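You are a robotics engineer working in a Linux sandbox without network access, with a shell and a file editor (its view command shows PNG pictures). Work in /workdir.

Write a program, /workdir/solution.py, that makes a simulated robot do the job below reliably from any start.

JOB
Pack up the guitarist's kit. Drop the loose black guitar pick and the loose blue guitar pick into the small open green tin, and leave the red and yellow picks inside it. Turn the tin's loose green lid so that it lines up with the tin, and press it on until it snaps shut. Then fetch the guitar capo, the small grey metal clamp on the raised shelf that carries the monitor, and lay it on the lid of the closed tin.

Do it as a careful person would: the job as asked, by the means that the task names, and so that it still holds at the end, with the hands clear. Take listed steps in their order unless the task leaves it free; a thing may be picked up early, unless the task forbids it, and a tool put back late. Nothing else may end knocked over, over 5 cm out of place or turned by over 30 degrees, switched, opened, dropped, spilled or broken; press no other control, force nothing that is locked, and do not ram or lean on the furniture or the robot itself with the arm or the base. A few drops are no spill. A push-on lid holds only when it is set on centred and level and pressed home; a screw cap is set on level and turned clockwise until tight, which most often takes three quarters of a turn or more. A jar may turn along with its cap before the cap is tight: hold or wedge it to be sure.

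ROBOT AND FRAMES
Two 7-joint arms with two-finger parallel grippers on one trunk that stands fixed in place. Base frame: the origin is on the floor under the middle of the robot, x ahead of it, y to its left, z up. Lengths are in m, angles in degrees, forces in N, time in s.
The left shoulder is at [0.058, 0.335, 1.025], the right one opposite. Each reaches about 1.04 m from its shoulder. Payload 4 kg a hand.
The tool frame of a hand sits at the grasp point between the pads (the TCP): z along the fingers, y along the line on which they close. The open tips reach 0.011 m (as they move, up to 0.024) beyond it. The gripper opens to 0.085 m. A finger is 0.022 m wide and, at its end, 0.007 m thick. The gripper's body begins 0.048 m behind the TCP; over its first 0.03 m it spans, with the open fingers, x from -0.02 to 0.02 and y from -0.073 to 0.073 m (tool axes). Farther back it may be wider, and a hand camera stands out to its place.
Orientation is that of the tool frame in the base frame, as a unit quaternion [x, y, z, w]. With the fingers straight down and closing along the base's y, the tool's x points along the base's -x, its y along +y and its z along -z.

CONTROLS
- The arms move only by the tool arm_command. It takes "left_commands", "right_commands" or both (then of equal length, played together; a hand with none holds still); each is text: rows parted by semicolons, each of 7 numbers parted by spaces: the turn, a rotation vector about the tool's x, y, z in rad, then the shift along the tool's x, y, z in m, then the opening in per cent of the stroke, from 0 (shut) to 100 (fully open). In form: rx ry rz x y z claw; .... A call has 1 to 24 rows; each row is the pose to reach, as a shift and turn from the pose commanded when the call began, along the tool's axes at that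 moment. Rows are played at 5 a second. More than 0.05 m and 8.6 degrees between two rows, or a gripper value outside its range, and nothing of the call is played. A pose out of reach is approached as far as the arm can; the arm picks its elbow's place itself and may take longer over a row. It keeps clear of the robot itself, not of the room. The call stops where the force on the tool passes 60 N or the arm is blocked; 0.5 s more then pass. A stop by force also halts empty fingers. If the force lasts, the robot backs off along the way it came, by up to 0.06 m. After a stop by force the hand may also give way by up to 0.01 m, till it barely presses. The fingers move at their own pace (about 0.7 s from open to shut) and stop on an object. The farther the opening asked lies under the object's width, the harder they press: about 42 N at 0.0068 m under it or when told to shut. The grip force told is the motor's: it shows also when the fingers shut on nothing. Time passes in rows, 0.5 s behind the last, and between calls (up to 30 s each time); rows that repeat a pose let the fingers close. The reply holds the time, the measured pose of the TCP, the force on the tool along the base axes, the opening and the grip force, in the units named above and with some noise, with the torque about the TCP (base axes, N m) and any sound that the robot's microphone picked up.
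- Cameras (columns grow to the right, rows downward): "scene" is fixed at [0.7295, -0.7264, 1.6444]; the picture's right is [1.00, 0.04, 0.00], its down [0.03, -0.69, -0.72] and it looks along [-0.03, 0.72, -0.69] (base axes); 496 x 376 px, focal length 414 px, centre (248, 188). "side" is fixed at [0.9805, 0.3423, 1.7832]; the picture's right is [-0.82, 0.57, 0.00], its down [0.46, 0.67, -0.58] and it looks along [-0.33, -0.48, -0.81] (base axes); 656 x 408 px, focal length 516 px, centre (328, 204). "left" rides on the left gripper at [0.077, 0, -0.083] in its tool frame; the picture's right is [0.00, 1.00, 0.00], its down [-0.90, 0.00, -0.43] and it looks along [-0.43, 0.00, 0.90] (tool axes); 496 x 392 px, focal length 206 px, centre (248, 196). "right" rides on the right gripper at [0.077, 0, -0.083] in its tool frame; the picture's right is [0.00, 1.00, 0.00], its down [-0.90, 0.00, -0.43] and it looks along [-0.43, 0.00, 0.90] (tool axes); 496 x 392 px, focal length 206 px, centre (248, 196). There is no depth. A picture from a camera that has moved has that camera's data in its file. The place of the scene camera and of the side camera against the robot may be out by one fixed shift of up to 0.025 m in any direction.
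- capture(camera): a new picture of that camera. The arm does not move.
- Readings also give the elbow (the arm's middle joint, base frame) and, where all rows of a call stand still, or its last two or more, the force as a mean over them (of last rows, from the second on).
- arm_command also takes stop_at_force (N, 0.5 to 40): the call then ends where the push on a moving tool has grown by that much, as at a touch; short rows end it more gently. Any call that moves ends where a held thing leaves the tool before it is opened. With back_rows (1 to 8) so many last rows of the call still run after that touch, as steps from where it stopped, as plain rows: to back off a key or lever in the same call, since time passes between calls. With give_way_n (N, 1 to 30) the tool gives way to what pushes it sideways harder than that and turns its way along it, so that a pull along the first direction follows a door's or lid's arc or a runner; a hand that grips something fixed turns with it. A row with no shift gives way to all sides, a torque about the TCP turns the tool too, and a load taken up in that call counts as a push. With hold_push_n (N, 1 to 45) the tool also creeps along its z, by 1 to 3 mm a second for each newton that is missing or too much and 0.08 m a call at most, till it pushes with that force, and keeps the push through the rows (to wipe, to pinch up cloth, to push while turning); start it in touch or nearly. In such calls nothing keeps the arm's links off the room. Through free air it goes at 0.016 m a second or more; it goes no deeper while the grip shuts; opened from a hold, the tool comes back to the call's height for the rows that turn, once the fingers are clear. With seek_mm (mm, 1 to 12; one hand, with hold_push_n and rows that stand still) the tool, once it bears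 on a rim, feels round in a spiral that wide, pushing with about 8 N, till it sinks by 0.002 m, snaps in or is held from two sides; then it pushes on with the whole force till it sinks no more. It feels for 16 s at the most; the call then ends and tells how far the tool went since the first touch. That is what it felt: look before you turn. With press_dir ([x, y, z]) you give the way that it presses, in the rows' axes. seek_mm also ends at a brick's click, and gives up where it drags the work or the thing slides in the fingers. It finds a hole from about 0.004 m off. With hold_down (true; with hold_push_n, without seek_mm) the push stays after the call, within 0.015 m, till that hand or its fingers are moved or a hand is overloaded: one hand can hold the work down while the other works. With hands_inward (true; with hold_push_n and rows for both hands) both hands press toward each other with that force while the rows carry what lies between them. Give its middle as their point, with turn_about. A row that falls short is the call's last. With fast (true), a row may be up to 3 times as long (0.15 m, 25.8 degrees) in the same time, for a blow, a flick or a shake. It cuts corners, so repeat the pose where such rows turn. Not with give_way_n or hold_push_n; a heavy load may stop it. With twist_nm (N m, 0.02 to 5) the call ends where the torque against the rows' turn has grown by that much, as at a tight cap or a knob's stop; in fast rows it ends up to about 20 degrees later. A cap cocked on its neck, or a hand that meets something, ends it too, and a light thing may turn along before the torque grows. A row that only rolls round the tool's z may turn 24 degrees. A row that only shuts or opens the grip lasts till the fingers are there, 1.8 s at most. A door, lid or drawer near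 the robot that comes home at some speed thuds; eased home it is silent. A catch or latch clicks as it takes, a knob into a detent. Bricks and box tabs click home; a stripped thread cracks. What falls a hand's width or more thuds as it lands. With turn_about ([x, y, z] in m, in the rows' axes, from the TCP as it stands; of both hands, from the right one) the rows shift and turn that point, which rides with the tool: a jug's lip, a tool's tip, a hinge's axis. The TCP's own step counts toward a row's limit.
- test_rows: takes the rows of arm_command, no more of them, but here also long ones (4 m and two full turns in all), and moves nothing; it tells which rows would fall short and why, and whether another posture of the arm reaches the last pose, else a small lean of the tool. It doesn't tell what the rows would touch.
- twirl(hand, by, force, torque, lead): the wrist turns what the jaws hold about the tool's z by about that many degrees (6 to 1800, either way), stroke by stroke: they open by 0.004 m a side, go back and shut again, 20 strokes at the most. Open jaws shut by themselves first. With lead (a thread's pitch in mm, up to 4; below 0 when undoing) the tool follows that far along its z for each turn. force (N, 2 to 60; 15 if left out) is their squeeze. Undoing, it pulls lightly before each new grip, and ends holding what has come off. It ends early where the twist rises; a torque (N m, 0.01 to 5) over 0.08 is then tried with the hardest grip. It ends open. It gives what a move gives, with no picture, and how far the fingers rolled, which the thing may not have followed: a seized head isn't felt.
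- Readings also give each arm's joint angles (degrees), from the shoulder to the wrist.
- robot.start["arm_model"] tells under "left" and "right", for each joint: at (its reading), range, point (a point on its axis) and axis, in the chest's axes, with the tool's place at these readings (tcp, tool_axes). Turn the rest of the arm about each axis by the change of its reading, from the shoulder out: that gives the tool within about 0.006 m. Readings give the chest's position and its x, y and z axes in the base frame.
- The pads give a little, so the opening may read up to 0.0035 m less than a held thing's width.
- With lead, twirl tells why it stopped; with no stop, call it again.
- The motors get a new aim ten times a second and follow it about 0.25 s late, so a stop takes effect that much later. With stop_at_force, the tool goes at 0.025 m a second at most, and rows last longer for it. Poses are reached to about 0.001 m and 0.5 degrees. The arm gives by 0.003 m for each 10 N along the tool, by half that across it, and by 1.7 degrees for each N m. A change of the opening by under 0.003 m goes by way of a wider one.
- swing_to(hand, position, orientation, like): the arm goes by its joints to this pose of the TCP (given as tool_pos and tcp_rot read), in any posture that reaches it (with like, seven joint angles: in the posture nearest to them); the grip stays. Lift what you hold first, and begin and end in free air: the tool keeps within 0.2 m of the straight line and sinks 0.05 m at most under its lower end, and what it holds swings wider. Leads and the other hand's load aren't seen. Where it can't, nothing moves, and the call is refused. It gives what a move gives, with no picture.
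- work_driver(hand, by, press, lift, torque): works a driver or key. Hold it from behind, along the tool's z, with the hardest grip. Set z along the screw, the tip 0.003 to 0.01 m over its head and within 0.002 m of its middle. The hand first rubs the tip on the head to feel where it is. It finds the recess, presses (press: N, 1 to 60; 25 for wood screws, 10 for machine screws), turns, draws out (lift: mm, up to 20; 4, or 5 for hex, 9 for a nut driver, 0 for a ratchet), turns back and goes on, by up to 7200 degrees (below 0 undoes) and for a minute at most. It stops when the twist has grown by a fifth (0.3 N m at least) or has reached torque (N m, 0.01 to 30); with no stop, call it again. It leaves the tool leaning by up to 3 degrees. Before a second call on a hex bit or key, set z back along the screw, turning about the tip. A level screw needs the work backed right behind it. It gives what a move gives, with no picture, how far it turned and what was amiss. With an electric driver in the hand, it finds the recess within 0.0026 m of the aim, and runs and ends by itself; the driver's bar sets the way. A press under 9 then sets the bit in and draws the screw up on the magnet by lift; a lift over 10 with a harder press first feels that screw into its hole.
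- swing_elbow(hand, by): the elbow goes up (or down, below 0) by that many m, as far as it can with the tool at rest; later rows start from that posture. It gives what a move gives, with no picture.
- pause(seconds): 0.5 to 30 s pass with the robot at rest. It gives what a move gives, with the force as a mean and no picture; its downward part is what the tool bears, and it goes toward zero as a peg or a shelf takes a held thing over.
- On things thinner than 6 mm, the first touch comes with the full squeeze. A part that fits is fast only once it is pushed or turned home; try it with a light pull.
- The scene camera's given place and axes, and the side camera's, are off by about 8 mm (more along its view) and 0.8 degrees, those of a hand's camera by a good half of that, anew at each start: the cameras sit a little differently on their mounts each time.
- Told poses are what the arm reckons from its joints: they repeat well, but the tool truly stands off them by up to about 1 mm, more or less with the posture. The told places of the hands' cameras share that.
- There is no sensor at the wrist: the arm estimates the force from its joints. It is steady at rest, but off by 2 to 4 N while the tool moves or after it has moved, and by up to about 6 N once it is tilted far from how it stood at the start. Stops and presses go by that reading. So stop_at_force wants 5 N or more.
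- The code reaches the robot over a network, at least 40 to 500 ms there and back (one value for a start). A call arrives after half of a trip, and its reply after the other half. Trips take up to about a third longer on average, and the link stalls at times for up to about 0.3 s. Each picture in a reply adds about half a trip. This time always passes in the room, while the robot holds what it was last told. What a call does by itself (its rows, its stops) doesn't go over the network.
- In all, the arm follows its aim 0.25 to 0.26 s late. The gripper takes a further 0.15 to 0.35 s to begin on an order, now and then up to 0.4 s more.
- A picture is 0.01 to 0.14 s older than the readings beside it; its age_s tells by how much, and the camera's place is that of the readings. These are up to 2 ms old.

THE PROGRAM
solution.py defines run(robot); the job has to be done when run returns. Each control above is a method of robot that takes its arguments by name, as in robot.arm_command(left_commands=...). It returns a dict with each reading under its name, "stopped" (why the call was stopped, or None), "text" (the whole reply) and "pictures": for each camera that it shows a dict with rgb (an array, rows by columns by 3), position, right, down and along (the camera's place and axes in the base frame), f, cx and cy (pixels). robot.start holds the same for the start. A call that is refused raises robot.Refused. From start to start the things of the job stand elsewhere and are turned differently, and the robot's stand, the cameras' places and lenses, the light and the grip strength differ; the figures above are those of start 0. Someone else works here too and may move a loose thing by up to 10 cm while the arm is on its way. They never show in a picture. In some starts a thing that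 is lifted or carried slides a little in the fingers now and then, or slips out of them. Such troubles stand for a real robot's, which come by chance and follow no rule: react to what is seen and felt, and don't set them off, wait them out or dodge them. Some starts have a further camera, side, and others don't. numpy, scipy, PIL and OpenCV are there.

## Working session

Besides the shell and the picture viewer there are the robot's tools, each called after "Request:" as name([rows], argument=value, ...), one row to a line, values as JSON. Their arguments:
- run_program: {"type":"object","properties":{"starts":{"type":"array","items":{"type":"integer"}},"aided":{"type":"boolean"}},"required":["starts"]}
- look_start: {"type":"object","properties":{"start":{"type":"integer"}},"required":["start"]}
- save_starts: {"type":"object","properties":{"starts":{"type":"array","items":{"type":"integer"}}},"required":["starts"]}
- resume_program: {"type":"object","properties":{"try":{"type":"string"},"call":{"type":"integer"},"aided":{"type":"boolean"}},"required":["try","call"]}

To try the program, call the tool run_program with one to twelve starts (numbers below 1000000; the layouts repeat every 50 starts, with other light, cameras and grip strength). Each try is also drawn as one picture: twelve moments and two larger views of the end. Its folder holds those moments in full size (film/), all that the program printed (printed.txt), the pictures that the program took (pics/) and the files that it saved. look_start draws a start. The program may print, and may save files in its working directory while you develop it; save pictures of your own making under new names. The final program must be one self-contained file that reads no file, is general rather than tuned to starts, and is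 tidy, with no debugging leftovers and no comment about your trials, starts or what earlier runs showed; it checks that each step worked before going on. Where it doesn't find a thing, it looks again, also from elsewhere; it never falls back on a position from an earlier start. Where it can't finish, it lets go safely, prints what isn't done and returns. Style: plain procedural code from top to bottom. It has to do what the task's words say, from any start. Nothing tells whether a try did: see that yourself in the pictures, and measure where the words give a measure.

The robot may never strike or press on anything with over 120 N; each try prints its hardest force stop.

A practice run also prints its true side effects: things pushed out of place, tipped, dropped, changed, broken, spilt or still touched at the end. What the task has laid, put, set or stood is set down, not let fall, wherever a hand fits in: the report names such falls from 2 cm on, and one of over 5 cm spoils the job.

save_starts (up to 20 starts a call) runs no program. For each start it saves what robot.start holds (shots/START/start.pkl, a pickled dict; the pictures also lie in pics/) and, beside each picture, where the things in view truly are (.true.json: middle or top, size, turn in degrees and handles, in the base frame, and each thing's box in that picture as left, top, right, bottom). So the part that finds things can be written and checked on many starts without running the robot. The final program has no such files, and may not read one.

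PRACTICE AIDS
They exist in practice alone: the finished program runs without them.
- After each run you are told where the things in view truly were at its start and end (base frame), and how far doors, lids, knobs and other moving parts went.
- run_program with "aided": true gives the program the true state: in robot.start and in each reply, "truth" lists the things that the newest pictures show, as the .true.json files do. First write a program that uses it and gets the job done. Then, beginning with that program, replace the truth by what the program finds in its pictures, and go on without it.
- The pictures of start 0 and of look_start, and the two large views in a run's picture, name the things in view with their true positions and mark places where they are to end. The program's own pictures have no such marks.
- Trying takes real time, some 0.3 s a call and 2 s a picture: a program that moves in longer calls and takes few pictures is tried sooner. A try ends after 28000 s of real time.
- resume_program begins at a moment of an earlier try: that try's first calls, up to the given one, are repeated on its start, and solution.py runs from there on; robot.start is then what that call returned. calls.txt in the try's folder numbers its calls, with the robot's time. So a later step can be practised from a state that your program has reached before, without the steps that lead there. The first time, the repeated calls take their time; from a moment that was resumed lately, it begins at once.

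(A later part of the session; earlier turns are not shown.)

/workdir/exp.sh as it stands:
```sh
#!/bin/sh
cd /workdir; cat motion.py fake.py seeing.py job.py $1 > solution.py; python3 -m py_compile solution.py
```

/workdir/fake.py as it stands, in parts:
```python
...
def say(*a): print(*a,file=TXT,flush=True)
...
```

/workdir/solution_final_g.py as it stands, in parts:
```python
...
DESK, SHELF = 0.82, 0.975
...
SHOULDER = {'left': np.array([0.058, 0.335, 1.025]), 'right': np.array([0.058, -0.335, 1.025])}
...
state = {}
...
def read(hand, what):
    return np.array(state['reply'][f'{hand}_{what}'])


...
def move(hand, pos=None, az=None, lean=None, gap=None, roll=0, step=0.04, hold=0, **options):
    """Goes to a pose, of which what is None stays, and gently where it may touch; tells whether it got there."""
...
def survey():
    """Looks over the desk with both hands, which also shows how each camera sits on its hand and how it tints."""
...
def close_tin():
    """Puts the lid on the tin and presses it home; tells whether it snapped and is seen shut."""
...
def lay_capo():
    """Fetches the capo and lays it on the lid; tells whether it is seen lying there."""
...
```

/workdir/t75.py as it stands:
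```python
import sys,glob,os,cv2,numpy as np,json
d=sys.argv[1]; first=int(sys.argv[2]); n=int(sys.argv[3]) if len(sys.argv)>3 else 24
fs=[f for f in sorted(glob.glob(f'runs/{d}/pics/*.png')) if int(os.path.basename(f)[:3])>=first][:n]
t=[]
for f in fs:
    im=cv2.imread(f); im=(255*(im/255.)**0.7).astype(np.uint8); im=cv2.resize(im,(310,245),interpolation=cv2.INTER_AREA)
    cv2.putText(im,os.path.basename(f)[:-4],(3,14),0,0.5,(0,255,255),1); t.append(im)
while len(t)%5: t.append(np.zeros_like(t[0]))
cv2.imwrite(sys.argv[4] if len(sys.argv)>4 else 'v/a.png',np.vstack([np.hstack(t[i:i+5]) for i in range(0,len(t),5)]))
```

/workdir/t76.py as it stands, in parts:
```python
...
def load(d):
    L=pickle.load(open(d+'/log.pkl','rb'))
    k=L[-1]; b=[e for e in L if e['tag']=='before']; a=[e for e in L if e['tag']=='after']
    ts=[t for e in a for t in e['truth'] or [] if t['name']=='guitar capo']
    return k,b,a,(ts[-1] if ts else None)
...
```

View /workdir/v/a.png

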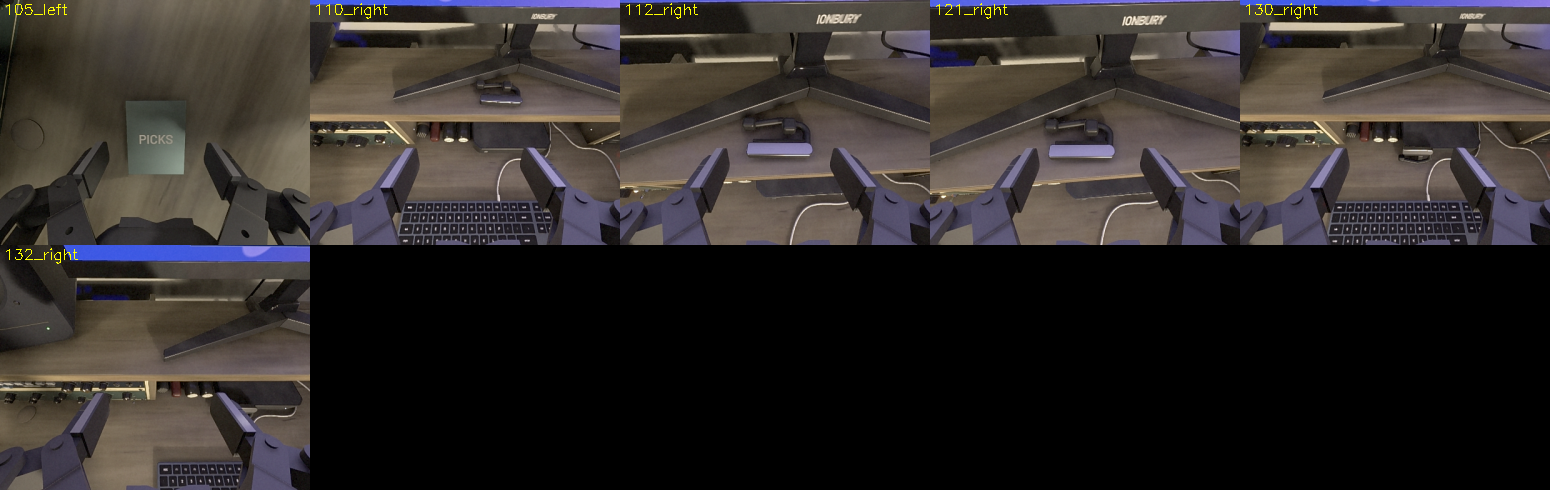

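```bash
cd /workdir && ls runs/119_start1120/ && cp runs/119_start1120/keep.pkl /workdir/keep1120.pkl && python3 - <<'EOF'
import pickle,base64,zlib
b=open('/workdir/keep1120.pkl','rb').read(); print(len(b))
EOF
cat > e39.py <<'EOF'

def pack(todo):
    keep = pickle.load(open('/workdir/keep1120.pkl', 'rb'))
    state.update(loose=[], cover='closed tin', lid_handled=True, keyboard=keep['keyboard'], places=keep['places'])
    for h in SHOULDER:
        state[h].update(keep['hands'][h]); state[h]['gap'] = float(read(h, 'finger_gap'))
    state['left']['parked'] = True
    global look_from
    real, first = look_from, list(keep['below_shelf'])
    look_from = lambda spot: first.pop(0) if first else real(spot)
    print('RESULT', lay_capo())
EOF
./exp.sh e39.py
```

```text
calls.txt
film
film.png
keep.pkl
log.pkl
pics
printed.txt
solution.py
trace.txt
9334931
```

Request:
resume_program(try="114_start1120", call=104, aided=true)

```text
start 1120: the program ran to its end; ended at 276 s after 49 calls; force stops 0; side effects: none; picture: runs/120_start1120/film.png
truly, at the start (base frame, m): guitar pick middle [0.693, -0.114, 0.821], turned -68.0 degrees; pick tin middle [0.749, 0.109, 0.83], turned 19.0 degrees; guitar pick middle [0.701, 0.288, 0.821], turned 111.0 degrees; guitar capo middle [0.988, -0.358, 0.987], turned -93.0 degrees; tin lid middle [0.63, 0.15, 0.824], turned -90.0 degrees; pop filter middle [0.378, -0.915, 1.02], turned to -0.0 degrees (shut 0.0, open -60.0); gel wrist rest middle [0.596, -0.66, 0.828]
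truly, at the end (base frame, m): pick tin middle [0.756, 0.109, 0.83], turned 19.0 degrees; guitar capo middle [0.756, 0.108, 0.852], turned -130.0 degrees; tin lid middle [0.756, 0.109, 0.838], turned -161.0 degrees; gel wrist rest middle [0.596, -0.66, 0.828]; back arrow key middle [0.71, -0.453, 0.827], slid to -0.0 (shut 0.0, open 0.002); down arrow key middle [0.71, -0.471, 0.827], slid to -0.0 (shut 0.0, open 0.002); forward arrow key middle [0.71, -0.49, 0.827], slid to -0.0 (shut 0.0, open 0.002); second ctrl key middle [0.71, -0.426, 0.827], slid to -0.0 (shut 0.0, open 0.002); second fn key middle [0.71, -0.403, 0.827], slid to -0.0 (shut 0.0, open 0.002); keypad zero key middle [0.71, -0.522, 0.827], slid to -0.0 (shut 0.0, open 0.002); menu key middle [0.71, -0.382, 0.827], slid to -0.0 (shut 0.0, open 0.002); keypad dot key middle [0.71, -0.549, 0.827], slid to -0.0 (shut 0.0, open 0.002); second alt key middle [0.71, -0.359, 0.827], slid to -0.0 (shut 0.0, open 0.002); up arrow key middle [0.728, -0.471, 0.827], slid to -0.0 (shut 0.0, open 0.002); second shift key middle [0.728, -0.414, 0.827], slid to -0.0 (shut 0.0, open 0.002); keypad one key middle [0.728, -0.512, 0.827], slid to -0.0 (shut 0.0, open 0.002)
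truly, parts that move: pop filter turns from 0 (shut) to -60 (open) degrees: -0 at the start, -0 to -0 on the way, -0 at the end; back arrow key slides from 0 (shut) to 2 (open) mm: -0 at the start, -0 to -0 on the way, -0 at the end; down arrow key slides from 0 (shut) to 2 (open) mm: -0 at the start, -0 to -0 on the way, -0 at the end; forward arrow key slides from 0 (shut) to 2 (open) mm: -0 at the start, -0 to -0 on the way, -0 at the end; second ctrl key slides from 0 (shut) to 2 (open) mm: -0 at the start, -0 to -0 on the way, -0 at the end; second fn key slides from 0 (shut) to 2 (open) mm: -0 at the start, -0 to -0 on the way, -0 at the end; keypad zero key slides from 0 (shut) to 2 (open) mm: -0 at the start, -0 to -0 on the way, -0 at the end; menu key slides from 0 (shut) to 2 (open) mm: -0 at the start, -0 to -0 on the way, -0 at the end
RESULT True
Not done: black pick into the tin, blue pick into the tin, lid pressed on, capo on the lid
```

```bash
cd /workdir && grep -v '^  [lr] t=' runs/120_start1120/trace.txt | cut -c1-170; python3 t75.py 120_start1120 0 20 v/a.png
```

```text
SEARCH capo [ 0.9   -0.3    0.991]
LOOK 0 right search_capo
LOOK 1 right search_capo
LOOK 2 right search_capo
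LOOK 3 right <lambda>
LOOK 4 right <lambda>
LOOK 5 right <lambda>
FALLEN [(0.0036337500000000003, array([   0.7237,   -0.3234,    0.836 , -155.9122,    0.    ]))]
   saw capo [   0.7237   -0.3234    0.836  -155.9122    0.    ] off [-1.3 -1.4] z -24.0 turn -9.9 tilt 159
CAPO [   0.7237   -0.3234    0.836  -155.9122    0.    ] ('left', 90, 58)
LOOK 6 left take_capo
   saw capo [   0.7237   -0.3234    0.836  -155.9122    0.    ] off [-1.3 -1.4] z -24.0 turn -9.9 tilt 159
LAID 0.0
TURN OVER [ 0.6   -0.02   0.905] -120
SEARCH capo [ 0.6016 -0.0179  0.8895]
LOOK 7 right <lambda>
   saw capo [  0.5959  -0.0146   0.836  283.5625   1.    ] off [-5.1 -3.6] z -7.0 turn -0.4 tilt 2
CAPO [  0.5959  -0.0146   0.836  283.5625   1.    ] ('right', 90, 30)
LOOK 8 right take_capo
   saw capo [  0.5991  -0.0138   0.836  283.875    1.    ] off [-1.9 -2.8] z -7.0 turn -0.1 tilt 2
LOOK 9 right bring_capo
   saw closed tin [  0.7551   0.1079   0.842  -71.5625] off [ 0.1 -1.1] z 0.0 turn -0.6 tilt 0
LAID True
LOOK 10 right lay_capo
   saw capo [  0.7557   0.1056   0.858  319.625    1.    ] off [-0.3 -2.4] z -6.0 turn -0.4 tilt 2
UNWIND right None [-11.1  -3.3  15.  101.6  -6.3  68.2  28.1]
```

View /workdir/v/a.png

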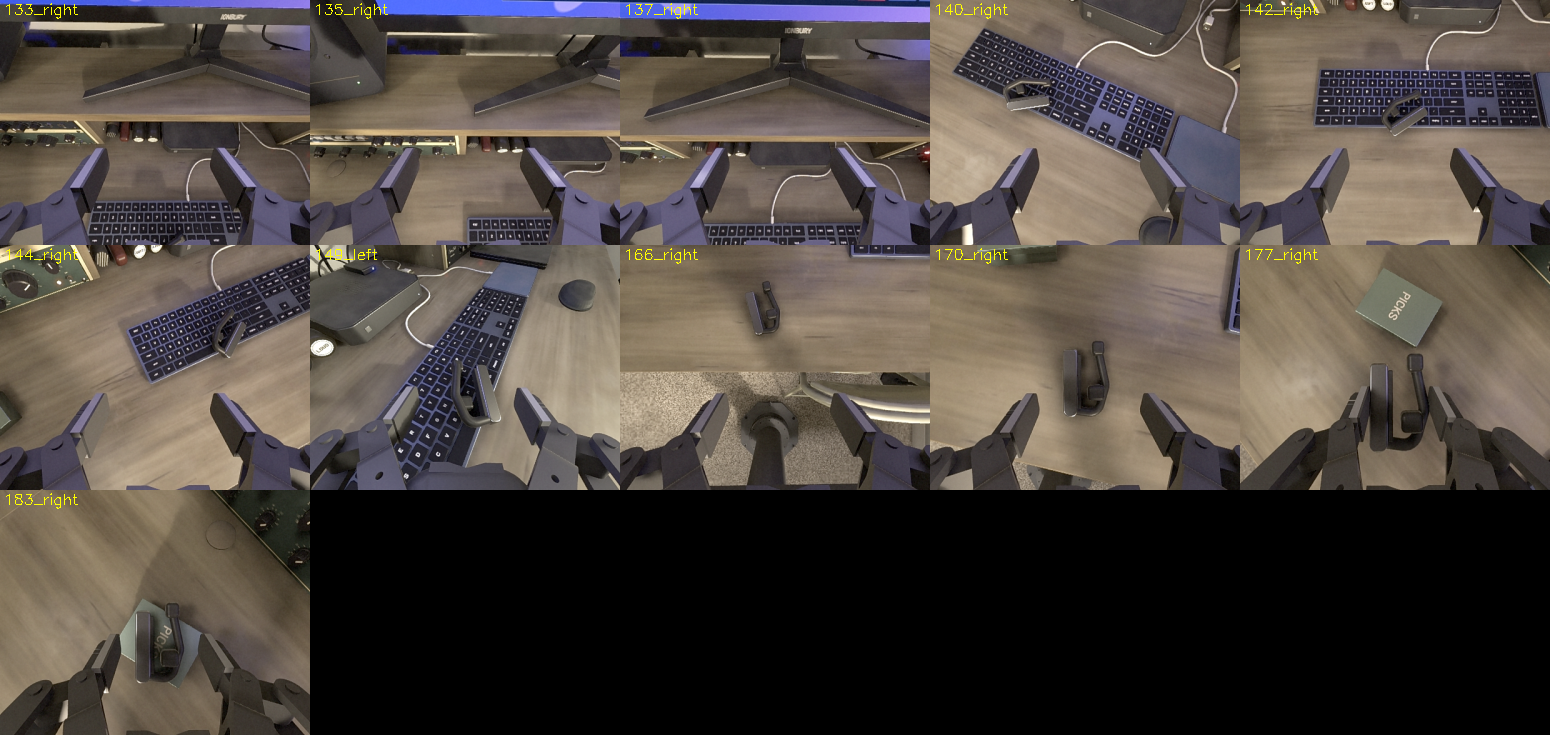

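Request:
resume_program(try="114_start1120", call=106, aided=true)

```text
start 1120: the program ran to its end; ended at 407 s after 114 calls; force stops 0; side effects: none; picture: runs/121_start1120/film.png
truly, at the start (base frame, m): guitar pick middle [0.693, -0.114, 0.821], turned -68.0 degrees; pick tin middle [0.749, 0.109, 0.83], turned 19.0 degrees; guitar pick middle [0.701, 0.288, 0.821], turned 111.0 degrees; guitar capo middle [0.988, -0.358, 0.987], turned -93.0 degrees; tin lid middle [0.63, 0.15, 0.824], turned -90.0 degrees; pop filter middle [0.378, -0.915, 1.02], turned to -0.0 degrees (shut 0.0, open -60.0); gel wrist rest middle [0.596, -0.66, 0.828]
truly, at the end (base frame, m): pick tin middle [0.756, 0.109, 0.83], turned 19.0 degrees; guitar capo middle [0.76, 0.112, 0.852], turned -100.0 degrees; tin lid middle [0.756, 0.109, 0.838], turned -161.0 degrees; gel wrist rest middle [0.596, -0.66, 0.828]; back arrow key middle [0.71, -0.453, 0.827], slid to -0.0 (shut 0.0, open 0.002); down arrow key middle [0.71, -0.471, 0.827], slid to -0.0 (shut 0.0, open 0.002); forward arrow key middle [0.71, -0.49, 0.827], slid to -0.0 (shut 0.0, open 0.002); second ctrl key middle [0.71, -0.425, 0.827], slid to -0.0 (shut 0.0, open 0.002); second fn key middle [0.71, -0.403, 0.827], slid to -0.0 (shut 0.0, open 0.002); keypad zero key middle [0.71, -0.522, 0.827], slid to -0.0 (shut 0.0, open 0.002); menu key middle [0.71, -0.382, 0.827], slid to -0.0 (shut 0.0, open 0.002); second alt key middle [0.71, -0.359, 0.827], slid to -0.0 (shut 0.0, open 0.002); up arrow key middle [0.728, -0.471, 0.827], slid to -0.0 (shut 0.0, open 0.002); second shift key middle [0.728, -0.414, 0.827], slid to -0.0 (shut 0.0, open 0.002); slash key middle [0.728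, -0.38, 0.827], slid to -0.0 (shut 0.0, open 0.002); dot key middle [0.728, -0.361, 0.827], slid to -0.0 (shut 0.0, open 0.002)
truly, parts that move: pop filter turns from 0 (shut) to -60 (open) degrees: -0 at the start, -0 to -0 on the way, -0 at the end; function nine key slides from 0 (shut) to 2 (open) mm: -0 at the start, -0 to -0 on the way, -0 at the end; function ten key slides from 0 (shut) to 2 (open) mm: -0 at the start, -0 to -0 on the way, -0 at the end; function eight key slides from 0 (shut) to 2 (open) mm: -0 at the start, -0 to -0 on the way, -0 at the end; function eleven key slides from 0 (shut) to 2 (open) mm: -0 at the start, -0 to -0 on the way, -0 at the end; function seven key slides from 0 (shut) to 2 (open) mm: -0 at the start, -0 to -0 on the way, -0 at the end; zero key slides from 0 (shut) to 2 (open) mm: -0 at the start, -0 to -0 on the way, -0 at the end; nine key slides from 0 (shut) to 2 (open) mm: -0 at the start, -0 to -0 on the way, -0 at the end
RESULT True
Not done: black pick into the tin, blue pick into the tin, lid pressed on, capo on the lid
```

```bash
cd /workdir && grep -v '^  [lr] t=' runs/121_start1120/trace.txt | cut -c1-170; python3 t75.py 121_start1120 0 30 v/a.png
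```

```text
SEARCH capo [ 0.9   -0.3    0.991]
LOOK 0 right search_capo
LOOK 1 right search_capo
LOOK 2 right search_capo
LOOK 3 right <lambda>
LOOK 4 right <lambda>
LOOK 5 right <lambda>
FALLEN [(0.00271125, array([   0.6812,   -0.2924,    0.836 , -162.1324,    0.    ]))]
   saw capo [   0.6812   -0.2924    0.836  -162.1324    0.    ] off [0.2 5.6] z -19.0 turn -3.1 tilt 160
CAPO [   0.6812   -0.2924    0.836  -162.1324    0.    ] ('left', 90, 58)
LOOK 6 left take_capo
   saw capo [   0.6812   -0.2924    0.836  -162.1324    0.    ] off [0.2 5.6] z -19.0 turn -3.1 tilt 160
SEARCH capo [ 0.681 -0.28   0.893]
LOOK 7 right <lambda>
LOOK 8 right <lambda>
LOOK 9 right <lambda>
FALLEN [(0.0031185, array([   0.6766,   -0.3069,    0.836 , -174.7192,    0.    ]))]
   saw capo [   0.6766   -0.3069    0.836  -174.7192    0.    ] off [3.6 4.1] z -16.0 turn 2.3 tilt 159
   saw capo [   0.6766   -0.3069    0.836  -174.7192    0.    ] off [3.6 4.1] z -16.0 turn 2.3 tilt 159
CAPO [   0.6766   -0.3069    0.836  -174.7192    0.    ] ('right', 270, 58)
LOOK 10 right take_capo
   saw capo [   0.6766   -0.3069    0.836  -174.7192    0.    ] off [3.6 4.1] z -16.0 turn 2.3 tilt 159
SEARCH capo [ 0.68   -0.3187  0.8765]
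LOOK 11 right <lambda>
LOOK 12 right <lambda>
LOOK 13 right <lambda>
FALLEN [(0.0040905, array([  0.6528,  -0.3061,   0.836 , 156.7865,   0.    ]))]
   saw capo [  0.6528  -0.3061   0.836  156.7865   0.    ] off [10.8  7.9] z -16.0 turn -25.2 tilt 159
   saw capo [  0.6528  -0.3061   0.836  156.7865   0.    ] off [10.8  7.9] z -16.0 turn -25.2 tilt 159
CAPO [  0.6528  -0.3061   0.836  156.7865   0.    ] ('right', 180, 30)
LOOK 14 right take_capo
   saw capo [ 0.6407 -0.3106  0.836   1.8125  0.    ] off [-1.3  3.4] z -16.0 turn 179.8 tilt 159
   saw capo [ 0.6407 -0.3106  0.836   1.8125  0.    ] off [-1.3  3.4] z -16.0 turn 179.8 tilt 159
CAPO [ 0.6407 -0.3106  0.836   1.8125  0.    ] ('left', 270, 58)
LOOK 15 left take_capo
   saw capo [ 0.6413 -0.3093  0.836   3.0625  0.    ] off [-0.7  4.7] z -16.0 turn -178.9 tilt 159
LAID 0.0
TURN OVER [ 0.6   -0.02   0.905] -120
SEARCH capo [ 0.6007 -0.0201  0.8899]
LOOK 16 right <lambda>
   saw capo [  0.5887  -0.0226   0.836  322.875    1.    ] off [-2.3 -3.6] z -7.0 turn -0.1 tilt 2
CAPO [  0.5887  -0.0226   0.836  322.875    1.    ] ('left', 0, 20)
LOOK 17 left take_capo
   saw capo [  0.5554  -0.1066   0.836  327.25     1.    ] off [ 0.4 -0.6] z -7.0 turn -1.8 tilt 2
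   saw capo [  0.5554  -0.1066   0.836  327.25     1.    ] off [ 0.4 -0.6] z -7.0 turn -1.8 tilt 2
CAPO [  0.5554  -0.1066   0.836  327.25     1.    ] ('left', 0, 20)
LOOK 18 left take_capo
   saw capo [  0.556   -0.1094   0.836  328.4375   1.    ] off [ 1.  -3.4] z -7.0 turn -0.6 tilt 2
LAID False
SEARCH capo [ 0.5439 -0.1024  0.89  ]
LOOK 19 right <lambda>
LOOK 20 right <lambda>
UNWIND right None [-11.5  -3.2  14.3 101.5  -6.   68.3  27.3]
LOOK 21 right <lambda>
FALLEN []
   saw capo None 
LOOK 22 right <lambda>
   saw capo [  0.5297  -0.0936   0.836  322.75     1.    ] off [-2.3 -1.6] z -7.0 turn -0.2 tilt 2
CAPO [  0.5297  -0.0936   0.836  322.75     1.    ] ('left', 0, 20)
LOOK 23 left take_capo
   saw capo [  0.5323  -0.0952   0.836  322.8125   1.    ] off [ 0.3 -3.2] z -7.0 turn -0.2 tilt 2
LOOK 24 left bring_capo
   saw closed tin [  0.7607   0.1107   0.842  -70.625 ] off [5.7 1.7] z 0.0 turn 0.4 tilt 0
LAID True
LOOK 25 left lay_capo
   saw capo [  0.7626   0.1099   0.858  349.5      1.    ] off [ 2.6 -2.1] z -6.0 turn -0.5 tilt 2
```

View /workdir/v/a.png

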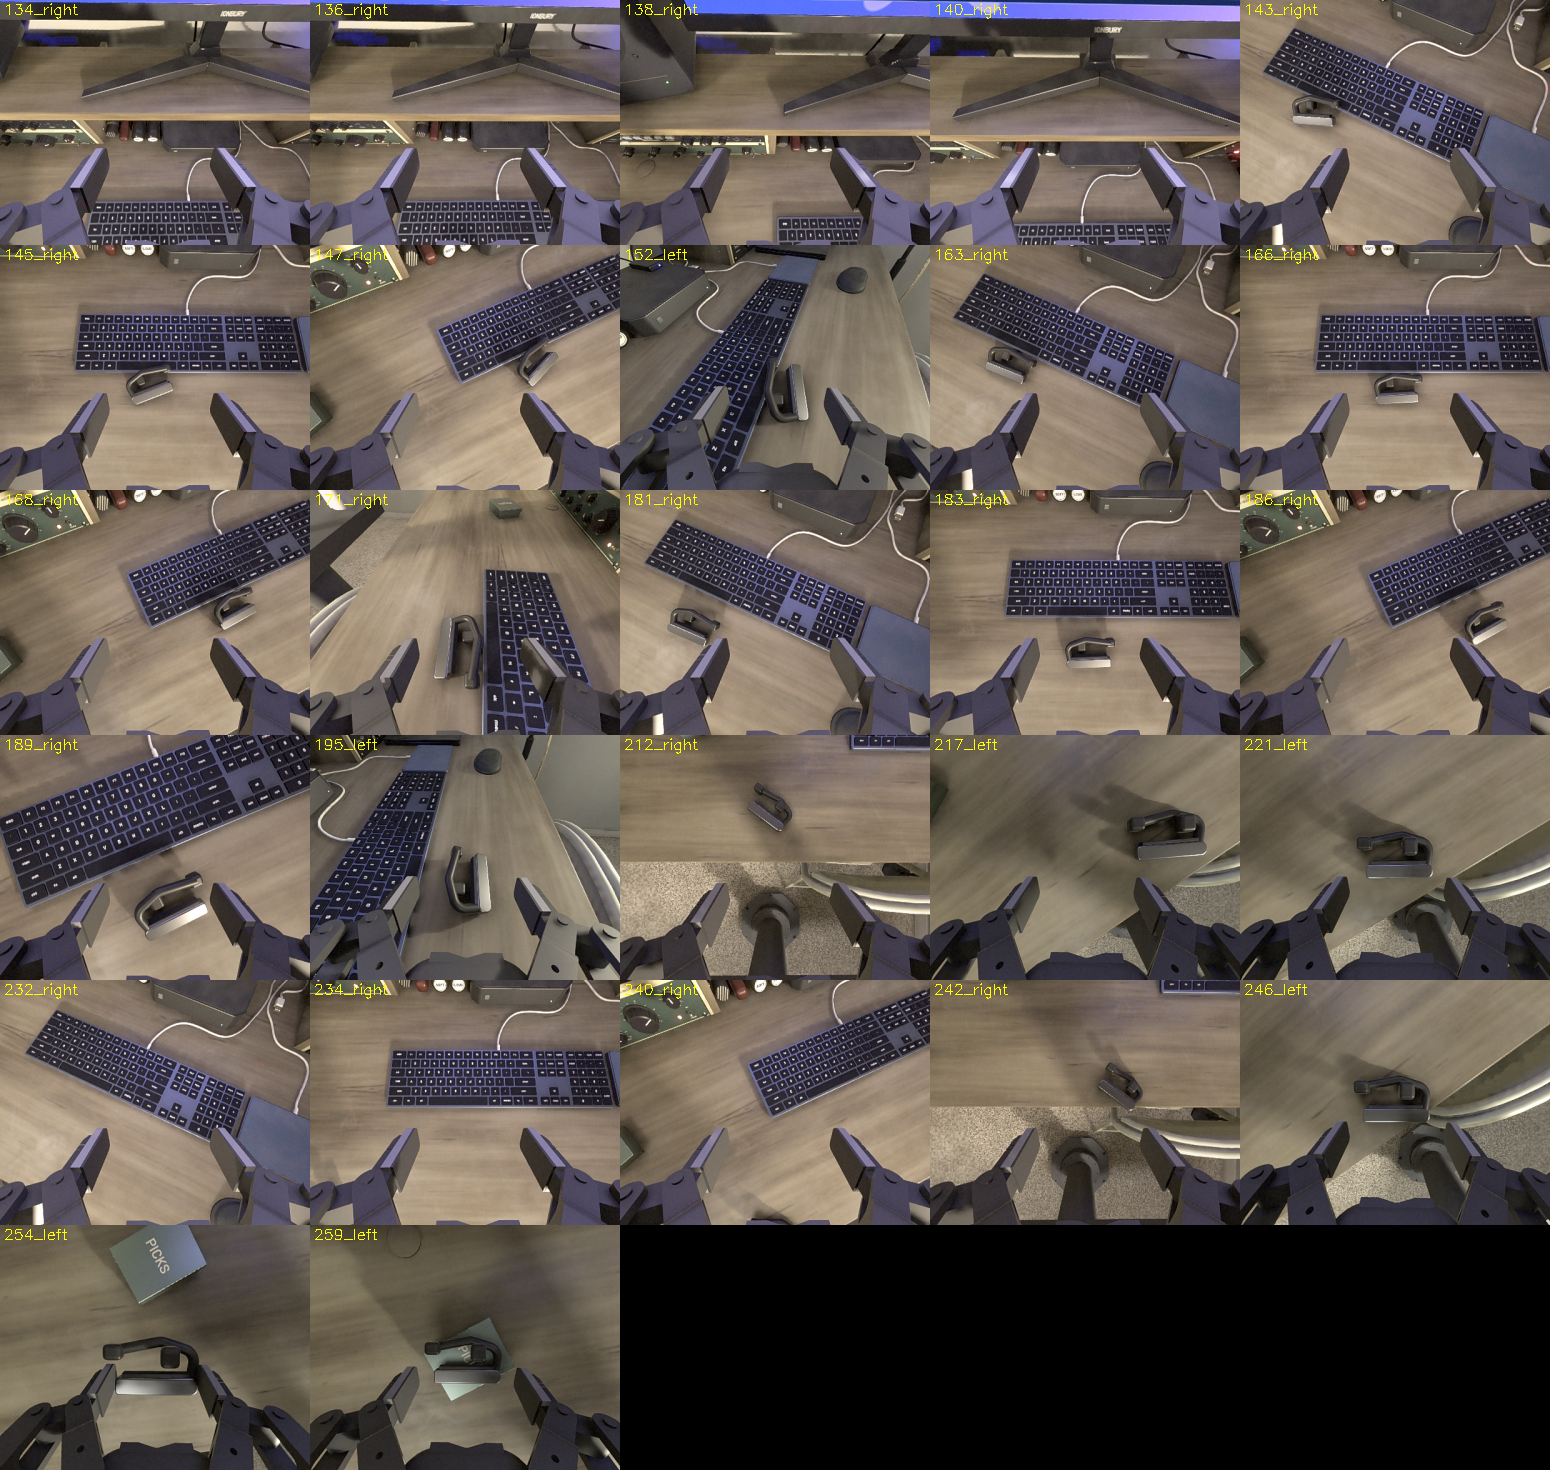

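```bash
cd /workdir && cat > e40.py <<'EOF'

_bring = bring_capo
def bring_capo(hand, flip, lean):
    arm = state[hand]
    if arm['pos'][2] > SHELF and not state.get('dropped'):
        state['dropped'] = True
        rng = np.random.default_rng(int(abs(state['places']['closed tin'][0]) * 1e7))
        y, z = arm['pos'][1:]
        x = rng.uniform(0.872, 0.90)
        say('DROP', x)
        move(hand, np.array([x, y, z]), 0, step=0.025, hold=2)
        move(hand, gap=0.082, hold=4)
        move(hand, np.array([0.84, y, z]), gap=0.03, hold=3)
        return False
    return _bring(hand, flip, lean)

def pack(todo):
    state['loose'] = []
    survey()
    print('RESULT', close_tin() and lay_capo())
EOF
./exp.sh e40.py
```

```text
(no output)
```

Request:
run_program(starts=[3,6,8,14,20,22,31,46], aided=true)

```text
start 3: the program ran to its end; ended at 187 s after 98 calls; force stops 0; side effects: none; picture: runs/122_start3/film.png
truly, at the start (base frame, m): guitar pick middle [0.754, 0.016, 0.821], turned -174.0 degrees; pick tin middle [0.737, -0.06, 0.83], turned 130.0 degrees; guitar pick middle [0.657, 0.281, 0.821], turned 22.0 degrees; guitar capo middle [0.988, -0.358, 0.987], turned -93.0 degrees; tin lid middle [0.63, 0.15, 0.824], turned -90.0 degrees
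truly, at the end (base frame, m): guitar pick middle [0.754, 0.016, 0.821], turned -174.0 degrees; pick tin middle [0.744, -0.062, 0.83], turned 131.0 degrees; guitar pick middle [0.657, 0.281, 0.821], turned 22.0 degrees; guitar capo middle [0.746, -0.062, 0.852], turned -80.0 degrees; tin lid middle [0.744, -0.062, 0.838], turned -49.0 degrees; gel wrist rest middle [0.596, -0.66, 0.828]; back arrow key middle [0.71, -0.453, 0.827], slid to -0.0 (shut 0.0, open 0.002); down arrow key middle [0.71, -0.471, 0.827], slid to -0.0 (shut 0.0, open 0.002); forward arrow key middle [0.71, -0.49, 0.827], slid to -0.0 (shut 0.0, open 0.002); second ctrl key middle [0.71, -0.426, 0.827], slid to -0.0 (shut 0.0, open 0.002); second fn key middle [0.71, -0.403, 0.827], slid to -0.0 (shut 0.0, open 0.002); keypad zero key middle [0.71, -0.522, 0.827], slid to -0.0 (shut 0.0, open 0.002); menu key middle [0.71, -0.382, 0.827], slid to -0.0 (shut 0.0, open 0.002); keypad dot key middle [0.71, -0.549, 0.827], slid to -0.0 (shut 0.0, open 0.002); second alt key middle [0.71, -0.359, 0.827], slid to -0.0 (shut 0.0, open 0.002); up arrow key middle [0.728, -0.471, 0.827], slid to -0.0 (shut 0.0, open 0.002)
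truly, parts that move: back arrow key slides from 0 (shut) to 2 (open) mm: -0 at the start, -0 to -0 on the way, -0 at the end; second ctrl key slides from 0 (shut) to 2 (open) mm: -0 at the start, -0 to -0 on the way, -0 at the end; down arrow key slides from 0 (shut) to 2 (open) mm: -0 at the start, -0 to -0 on the way, -0 at the end; forward arrow key slides from 0 (shut) to 2 (open) mm: -0 at the start, -0 to -0 on the way, -0 at the end; second fn key slides from 0 (shut) to 2 (open) mm: -0 at the start, -0 to -0 on the way, -0 at the end; menu key slides from 0 (shut) to 2 (open) mm: -0 at the start, -0 to -0 on the way, -0 at the end; keypad zero key slides from 0 (shut) to 2 (open) mm: -0 at the start, -0 to -0 on the way, -0 at the end; second alt key slides from 0 (shut) to 2 (open) mm: -0 at the start, -0 to -0 on the way, -0 at the end
RESULT True
Not done: black pick into the tin, blue pick into the tin, lid pressed on, capo on the lid

start 6: the program ran to its end; ended at 196 s after 106 calls; force stops 0; side effects: none; picture: runs/122_start6/film.png
truly, at the start (base frame, m): guitar pick middle [0.646, -0.012, 0.821], turned -169.0 degrees; pick tin middle [0.684, 0.073, 0.83], turned -24.0 degrees; guitar pick middle [0.756, 0.315, 0.821], turned -25.0 degrees; guitar capo middle [0.988, -0.308, 0.987], turned -93.0 degrees; tin lid middle [0.63, 0.2, 0.824], turned -90.0 degrees
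truly, at the end (base frame, m): guitar pick middle [0.646, -0.012, 0.821], turned -169.0 degrees; pick tin middle [0.691, 0.075, 0.83], turned -23.0 degrees; guitar pick middle [0.756, 0.315, 0.821], turned -25.0 degrees; guitar capo middle [0.691, 0.076, 0.853], turned -70.0 degrees; tin lid middle [0.691, 0.075, 0.839], turned -23.0 degrees; gel wrist rest middle [0.596, -0.61, 0.828]; pop filter middle [0.378, -0.865, 1.02], turned to -0.0 degrees (shut 0.0, open -60.0); keypad zero key middle [0.71, -0.472, 0.827], slid to -0.0 (shut 0.0, open 0.002); down arrow key middle [0.71, -0.421, 0.827], slid to -0.0 (shut 0.0, open 0.002); back arrow key middle [0.71, -0.403, 0.827], slid to -0.0 (shut 0.0, open 0.002); second ctrl key middle [0.71, -0.376, 0.827], slid to -0.0 (shut 0.0, open 0.002); keypad enter key middle [0.719, -0.517, 0.827], slid to -0.0 (shut 0.0, open 0.002); second fn key middle [0.71, -0.353, 0.827], slid to -0.0 (shut 0.0, open 0.002); up arrow key middle [0.728, -0.421, 0.827], slid to -0.0 (shut 0.0, open 0.002); menu key middle [0.71, -0.332, 0.827], slid to -0.0 (shut 0.0, open 0.002); second shift key middle [0.728, -0.364, 0.827], slid to -0.0 (shut 0.0, open 0.002)
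truly, parts that move: forward arrow key slides from 0 (shut) to 2 (open) mm: -0 at the start, -0 to -0 on the way, -0 at the end; keypad zero key slides from 0 (shut) to 2 (open) mm: -0 at the start, -0 to -0 on the way, -0 at the end; down arrow key slides from 0 (shut) to 2 (open) mm: -0 at the start, -0 to -0 on the way, -0 at the end; back arrow key slides from 0 (shut) to 2 (open) mm: -0 at the start, -0 to -0 on the way, -0 at the end; keypad dot key slides from 0 (shut) to 2 (open) mm: -0 at the start, -0 to -0 on the way, -0 at the end; second ctrl key slides from 0 (shut) to 2 (open) mm: -0 at the start, -0 to -0 on the way, -0 at the end; second fn key slides from 0 (shut) to 2 (open) mm: -0 at the start, -0 to -0 on the way, -0 at the end; pop filter turns from 0 (shut) to -60 (open) degrees: -0 at the start, -0 to -0 on the way, -0 at the end
RESULT True
Not done: black pick into the tin, blue pick into the tin, lid pressed on, capo on the lid

start 8: the program ran to its end; ended at 283 s after 146 calls; force stops 0; side effects: none; picture: runs/122_start8/film.png
truly, at the start (base frame, m): guitar pick middle [0.548, -0.042, 0.821], turned 72.0 degrees; pick tin middle [0.698, 0.0, 0.83], turned 103.0 degrees; guitar pick middle [0.6, -0.051, 0.821], turned -59.0 degrees; guitar capo middle [0.988, -0.358, 0.987], turned -93.0 degrees; tin lid middle [0.63, 0.15, 0.824], turned -90.0 degrees
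truly, at the end (base frame, m): guitar pick middle [0.548, -0.042, 0.821], turned 72.0 degrees; pick tin middle [0.703, -0.002, 0.83], turned 103.0 degrees; guitar pick middle [0.6, -0.051, 0.821], turned -59.0 degrees; guitar capo middle [0.704, 0.0, 0.852], turned -160.0 degrees; tin lid middle [0.703, -0.002, 0.838], turned -77.0 degrees; gel wrist rest middle [0.596, -0.659, 0.828]; back arrow key middle [0.71, -0.453, 0.827], slid to -0.0 (shut 0.0, open 0.002); down arrow key middle [0.71, -0.471, 0.827], slid to -0.0 (shut 0.0, open 0.002); forward arrow key middle [0.71, -0.489, 0.827], slid to -0.0 (shut 0.0, open 0.002); second ctrl key middle [0.71, -0.425, 0.827], slid to -0.0 (shut 0.0, open 0.002); second fn key middle [0.71, -0.403, 0.827], slid to -0.0 (shut 0.0, open 0.002); keypad zero key middle [0.71, -0.521, 0.827], slid to -0.0 (shut 0.0, open 0.002); menu key middle [0.71, -0.382, 0.827], slid to -0.0 (shut 0.0, open 0.002); second alt key middle [0.71, -0.359, 0.827], slid to -0.0 (shut 0.0, open 0.002); up arrow key middle [0.728, -0.471, 0.827], slid to -0.0 (shut 0.0, open 0.002); second shift key middle [0.728, -0.414, 0.827], slid to -0.0 (shut 0.0, open 0.002)
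truly, parts that move: back arrow key slides from 0 (shut) to 2 (open) mm: -0 at the start, -0 to -0 on the way, -0 at the end; down arrow key slides from 0 (shut) to 2 (open) mm: -0 at the start, -0 to -0 on the way, -0 at the end; second ctrl key slides from 0 (shut) to 2 (open) mm: -0 at the start, -0 to -0 on the way, -0 at the end; forward arrow key slides from 0 (shut) to 2 (open) mm: -0 at the start, -0 to -0 on the way, -0 at the end; second fn key slides from 0 (shut) to 2 (open) mm: -0 at the start, -0 to -0 on the way, -0 at the end; menu key slides from 0 (shut) to 2 (open) mm: -0 at the start, -0 to -0 on the way, -0 at the end; keypad zero key slides from 0 (shut) to 2 (open) mm: -0 at the start, -0 to -0 on the way, -0 at the end; second alt key slides from 0 (shut) to 2 (open) mm: -0 at the start, -0 to -0 on the way, -0 at the end
RESULT True
Not done: black pick into the tin, blue pick into the tin, lid pressed on, capo on the lid

start 14: the program ran to its end; ended at 175 s after 92 calls; force stops 0; side effects: none; picture: runs/122_start14/film.png
truly, at the start (base frame, m): guitar pick middle [0.512, -0.032, 0.821], turned 21.0 degrees; pick tin middle [0.597, 0.014, 0.83], turned 23.0 degrees; guitar pick middle [0.693, 0.04, 0.821], turned -131.0 degrees; guitar capo middle [0.988, -0.308, 0.987], turned -93.0 degrees; tin lid middle [0.63, 0.2, 0.824], turned -90.0 degrees; guitar pick middle [0.591, 0.032, 0.825], turned 113.0 degrees; guitar pick middle [0.605, -0.001, 0.825], turned 113.0 degrees
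truly, at the end (base frame, m): guitar pick middle [0.512, -0.032, 0.821], turned 21.0 degrees; pick tin middle [0.603, 0.011, 0.83], turned 23.0 degrees; guitar pick middle [0.693, 0.04, 0.821], turned -131.0 degrees; guitar capo middle [0.601, 0.016, 0.853], turned -60.0 degrees; tin lid middle [0.603, 0.012, 0.839], turned -158.0 degrees; gel wrist rest middle [0.596, -0.61, 0.828]; keypad zero key middle [0.71, -0.472, 0.827], slid to -0.0 (shut 0.0, open 0.002); pop filter middle [0.378, -0.865, 1.02], turned to -0.0 degrees (shut 0.0, open -60.0); forward arrow key middle [0.71, -0.44, 0.827], slid to -0.0 (shut 0.0, open 0.002); keypad dot key middle [0.71, -0.499, 0.827], slid to -0.0 (shut 0.0, open 0.002); down arrow key middle [0.71, -0.421, 0.827], slid to -0.0 (shut 0.0, open 0.002); back arrow key middle [0.71, -0.403, 0.827], slid to -0.0 (shut 0.0, open 0.002); second ctrl key middle [0.71, -0.376, 0.827], slid to -0.0 (shut 0.0, open 0.002); keypad enter key middle [0.719, -0.517, 0.827], slid to -0.0 (shut 0.0, open 0.002); keypad one key middle [0.728, -0.462, 0.827], slid to -0.0 (shut 0.0, open 0.002); second fn key middle [0.71, -0.353, 0.827], slid to -0.0 (shut 0.0, open 0.002)
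truly, parts that move: forward arrow key slides from 0 (shut) to 2 (open) mm: -0 at the start, -0 to -0 on the way, -0 at the end; keypad zero key slides from 0 (shut) to 2 (open) mm: -0 at the start, -0 to -0 on the way, -0 at the end; down arrow key slides from 0 (shut) to 2 (open) mm: -0 at the start, -0 to -0 on the way, -0 at the end; back arrow key slides from 0 (shut) to 2 (open) mm: -0 at the start, -0 to -0 on the way, -0 at the end; keypad dot key slides from 0 (shut) to 2 (open) mm: -0 at the start, -0 to -0 on the way, -0 at the end; second ctrl key slides from 0 (shut) to 2 (open) mm: -0 at the start, -0 to -0 on the way, -0 at the end; pop filter turns from 0 (shut) to -60 (open) degrees: -0 at the start, -0 to -0 on the way, -0 at the end; second fn key slides from 0 (shut) to 2 (open) mm: -0 at the start, -0 to -0 on the way, -0 at the end
RESULT True
Not done: black pick into the tin, blue pick into the tin, lid pressed on, capo on the lid

start 20: the program ran to its end; ended at 253 s after 137 calls; force stops 0; side effects: none; picture: runs/122_start20/film.png
truly, at the start (base frame, m): guitar pick middle [0.693, -0.114, 0.821], turned -68.0 degrees; pick tin middle [0.749, 0.109, 0.83], turned 19.0 degrees; guitar pick middle [0.701, 0.288, 0.821], turned 111.0 degrees; guitar capo middle [0.988, -0.358, 0.987], turned -93.0 degrees; tin lid middle [0.63, 0.15, 0.824], turned -90.0 degrees; fn key middle [0.71, -0.203, 0.827], slid to -0.0 (shut 0.0, open 0.002); ctrl key middle [0.71, -0.178, 0.827], slid to -0.0 (shut 0.0, open 0.002); alt key middle [0.71, -0.226, 0.827], slid to -0.0 (shut 0.0, open 0.002)
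truly, at the end (base frame, m): guitar pick middle [0.693, -0.114, 0.821], turned -68.0 degrees; pick tin middle [0.756, 0.106, 0.83], turned 19.0 degrees; guitar pick middle [0.701, 0.288, 0.821], turned 111.0 degrees; guitar capo middle [0.761, 0.104, 0.853], turned 150.0 degrees; tin lid middle [0.756, 0.106, 0.839], turned -161.0 degrees; gel wrist rest middle [0.596, -0.659, 0.828]; keypad zero key middle [0.71, -0.521, 0.827], slid to -0.0 (shut 0.0, open 0.002); second shift key middle [0.728, -0.414, 0.827], slid to -0.0 (shut 0.0, open 0.002); keypad enter key middle [0.719, -0.567, 0.827], slid to -0.0 (shut 0.0, open 0.002); enter key middle [0.747, -0.419, 0.827], slid to -0.0 (shut 0.0, open 0.002); instant print middle [0.825, 0.422, 0.981], turned -86.0 degrees; space key middle [0.71, -0.293, 0.827], slid to -0.0 (shut 0.0, open 0.002)
truly, parts that move: fn key slides from 0 (shut) to 2 (open) mm: -0 at the start, -0 to -0 on the way, -0 at the end; ctrl key slides from 0 (shut) to 2 (open) mm: -0 at the start, -0 to -0 on the way, -0 at the end; alt key slides from 0 (shut) to 2 (open) mm: -0 at the start, -0 to -0 on the way, -0 at the end; second ctrl key slides from 0 (shut) to 2 (open) mm: -0 at the start, -0 to -0 on the way, -0 at the end; menu key slides from 0 (shut) to 2 (open) mm: -0 at the start, -0 to -0 on the way, -0 at the end; keypad zero key slides from 0 (shut) to 2 (open) mm: -0 at the start, -0 to -0 on the way, -0 at the end; second alt key slides from 0 (shut) to 2 (open) mm: -0 at the start, -0 to -0 on the way, -0 at the end; keypad dot key slides from 0 (shut) to 2 (open) mm: -0 at the start, -0 to -0 on the way, -0 at the end
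RESULT True
Not done: black pick into the tin, blue pick into the tin, lid pressed on, capo on the lid

start 22: the program ran to its end; ended at 435 s after 212 calls; force stops 0; side effects: none; picture: runs/122_start22/film.png
truly, at the start (base frame, m): guitar pick middle [0.532, 0.124, 0.821], turned 70.0 degrees; pick tin middle [0.671, -0.014, 0.83], turned -31.0 degrees; guitar pick middle [0.592, 0.11, 0.821], turned -160.0 degrees; guitar capo middle [0.988, -0.308, 0.987], turned -93.0 degrees; tin lid middle [0.63, 0.2, 0.824], turned -90.0 degrees
truly, at the end (base frame, m): guitar pick middle [0.532, 0.124, 0.821], turned 70.0 degrees; pick tin middle [0.678, -0.013, 0.83], turned -31.0 degrees; guitar pick middle [0.592, 0.11, 0.821], turned -160.0 degrees; guitar capo middle [0.676, -0.017, 0.853], turned 60.0 degrees; tin lid middle [0.678, -0.013, 0.839], turned -31.0 degrees; gel wrist rest middle [0.596, -0.61, 0.828]; keypad zero key middle [0.71, -0.472, 0.827], slid to -0.0 (shut 0.0, open 0.002); pop filter middle [0.378, -0.865, 1.02], turned to -0.0 degrees (shut 0.0, open -60.0); down arrow key middle [0.71, -0.421, 0.827], slid to -0.0 (shut 0.0, open 0.002); back arrow key middle [0.71, -0.403, 0.827], slid to -0.0 (shut 0.0, open 0.002); second ctrl key middle [0.71, -0.375, 0.827], slid to -0.0 (shut 0.0, open 0.002); keypad enter key middle [0.719, -0.517, 0.827], slid to -0.0 (shut 0.0, open 0.002); second fn key middle [0.71, -0.353, 0.827], slid to -0.0 (shut 0.0, open 0.002); menu key middle [0.71, -0.332, 0.827], slid to -0.0 (shut 0.0, open 0.002); second shift key middle [0.728, -0.364, 0.827], slid to -0.0 (shut 0.0, open 0.002); second alt key middle [0.71, -0.309, 0.827], slid to -0.0 (shut 0.0, open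 0.002)
truly, parts that move: forward arrow key slides from 0 (shut) to 2 (open) mm: -0 at the start, -0 to -0 on the way, -0 at the end; keypad zero key slides from 0 (shut) to 2 (open) mm: -0 at the start, -0 to -0 on the way, -0 at the end; down arrow key slides from 0 (shut) to 2 (open) mm: -0 at the start, -0 to -0 on the way, -0 at the end; back arrow key slides from 0 (shut) to 2 (open) mm: -0 at the start, -0 to -0 on the way, -0 at the end; keypad dot key slides from 0 (shut) to 2 (open) mm: -0 at the start, -0 to -0 on the way, -0 at the end; second ctrl key slides from 0 (shut) to 2 (open) mm: -0 at the start, -0 to -0 on the way, -0 at the end; second fn key slides from 0 (shut) to 2 (open) mm: -0 at the start, -0 to -0 on the way, -0 at the end; pop filter turns from 0 (shut) to -60 (open) degrees: -0 at the start, -0 to -0 on the way, -0 at the end
RESULT True
Not done: black pick into the tin, blue pick into the tin, lid pressed on, capo on the lid

start 31: the program ran to its end; ended at 163 s after 102 calls; force stops 0; side effects: none; picture: runs/122_start31/film.png
truly, at the start (base frame, m): guitar pick middle [0.722, -0.02, 0.821], turned -71.0 degrees; pick tin middle [0.539, -0.011, 0.83], turned -179.0 degrees; guitar pick middle [0.728, 0.134, 0.821], turned 114.0 degrees; guitar capo middle [0.988, -0.258, 0.987], turned -93.0 degrees; tin lid middle [0.63, 0.25, 0.824], turned -90.0 degrees
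truly, at the end (base frame, m): guitar pick middle [0.722, -0.02, 0.821], turned -71.0 degrees; pick tin middle [0.544, -0.014, 0.83], turned -179.0 degrees; guitar pick middle [0.728, 0.134, 0.821], turned 114.0 degrees; guitar capo middle [0.542, -0.014, 0.852], turned -69.0 degrees; tin lid middle [0.544, -0.014, 0.838], turned -180.0 degrees; gel wrist rest middle [0.596, -0.56, 0.828]; pop filter middle [0.378, -0.815, 1.02], turned to -0.0 degrees (shut 0.0, open -60.0); keypad zero key middle [0.71, -0.422, 0.827], slid to -0.0 (shut 0.0, open 0.002); keypad enter key middle [0.719, -0.467, 0.827], slid to -0.0 (shut 0.0, open 0.002); back arrow key middle [0.71, -0.353, 0.827], slid to -0.0 (shut 0.0, open 0.002); second ctrl key middle [0.71, -0.326, 0.827], slid to -0.0 (shut 0.0, open 0.002); second fn key middle [0.71, -0.303, 0.827], slid to -0.0 (shut 0.0, open 0.002); instant print middle [0.825, 0.522, 0.981], turned -86.0 degrees
truly, parts that move: pop filter turns from 0 (shut) to -60 (open) degrees: -0 at the start, -0 to -0 on the way, -0 at the end; keypad zero key slides from 0 (shut) to 2 (open) mm: -0 at the start, -0 to -0 on the way, -0 at the end; keypad enter key slides from 0 (shut) to 2 (open) mm: -0 at the start, -0 to -0 on the way, -0 at the end; back arrow key slides from 0 (shut) to 2 (open) mm: -0 at the start, -0 to -0 on the way, -0 at the end; second ctrl key slides from 0 (shut) to 2 (open) mm: -0 at the start, -0 to -0 on the way, -0 at the end; second fn key slides from 0 (shut) to 2 (open) mm: -0 at the start, -0 to -0 on the way, -0 at the end; menu key slides from 0 (shut) to 2 (open) mm: -0 at the start, -0 to -0 on the way, -0 at the end; ctrl key slides from 0 (shut) to 2 (open) mm: -0 at the start, -0 to -0 on the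 way, -0 at the end
RESULT True
Not done: black pick into the tin, blue pick into the tin, lid pressed on, capo on the lid

start 46: the program ran to its end; ended at 273 s after 135 calls; force stops 0; side effects: none; picture: runs/122_start46/film.png
truly, at the start (base frame, m): guitar pick middle [0.765, 0.148, 0.821], turned -98.0 degrees; pick tin middle [0.537, 0.115, 0.83], turned -118.0 degrees; guitar pick middle [0.735, 0.37, 0.821], turned 153.0 degrees; guitar capo middle [0.988, -0.258, 0.987], turned -93.0 degrees; tin lid middle [0.63, 0.25, 0.824], turned -90.0 degrees; guitar pick middle [0.521, 0.121, 0.825], turned -28.0 degrees; guitar pick middle [0.553, 0.104, 0.825], turned -28.0 degrees
truly, at the end (base frame, m): guitar pick middle [0.765, 0.148, 0.821], turned -98.0 degrees; pick tin middle [0.544, 0.118, 0.83], turned -117.0 degrees; guitar pick middle [0.735, 0.37, 0.821], turned 153.0 degrees; guitar capo middle [0.545, 0.115, 0.852], turned 151.0 degrees; tin lid middle [0.544, 0.118, 0.838], turned -118.0 degrees; gel wrist rest middle [0.596, -0.56, 0.828]; pop filter middle [0.378, -0.815, 1.02], turned to -0.0 degrees (shut 0.0, open -60.0); keypad dot key middle [0.71, -0.449, 0.827], slid to -0.0 (shut 0.0, open 0.002); keypad zero key middle [0.71, -0.421, 0.827], slid to -0.0 (shut 0.0, open 0.002); forward arrow key middle [0.71, -0.389, 0.827], slid to -0.0 (shut 0.0, open 0.002); keypad enter key middle [0.719, -0.467, 0.827], slid to -0.0 (shut 0.0, open 0.002); down arrow key middle [0.71, -0.371, 0.827], slid to -0.0 (shut 0.0, open 0.002); back arrow key middle [0.71, -0.353, 0.827], slid to -0.0 (shut 0.0, open 0.002); second ctrl key middle [0.71, -0.325, 0.827], slid to -0.0 (shut 0.0, open 0.002);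 second fn key middle [0.71, -0.303, 0.827], slid to -0.0 (shut 0.0, open 0.002); instant print middle [0.825, 0.522, 0.981], turned -86.0 degrees
truly, parts that move: pop filter turns from 0 (shut) to -60 (open) degrees: -0 at the start, -0 to -0 on the way, -0 at the end; keypad enter key slides from 0 (shut) to 2 (open) mm: -0 at the start, -0 to -0 on the way, -0 at the end; second ctrl key slides from 0 (shut) to 2 (open) mm: -0 at the start, -0 to -0 on the way, -0 at the end; second fn key slides from 0 (shut) to 2 (open) mm: -0 at the start, -0 to -0 on the way, -0 at the end; keypad four key slides from 0 (shut) to 2 (open) mm: -0 at the start, -0 to -0 on the way, -0 at the end; menu key slides from 0 (shut) to 2 (open) mm: -0 at the start, -0 to -0 on the way, -0 at the end; second shift key slides from 0 (shut) to 2 (open) mm: -0 at the start, -0 to -0 on the way, -0 at the end; ctrl key slides from 0 (shut) to 2 (open) mm: -0 at the start, -0 to -0 on the way, -0 at the end
RESULT True
Not done: black pick into the tin, blue pick into the tin, lid pressed on, capo on the lid
```

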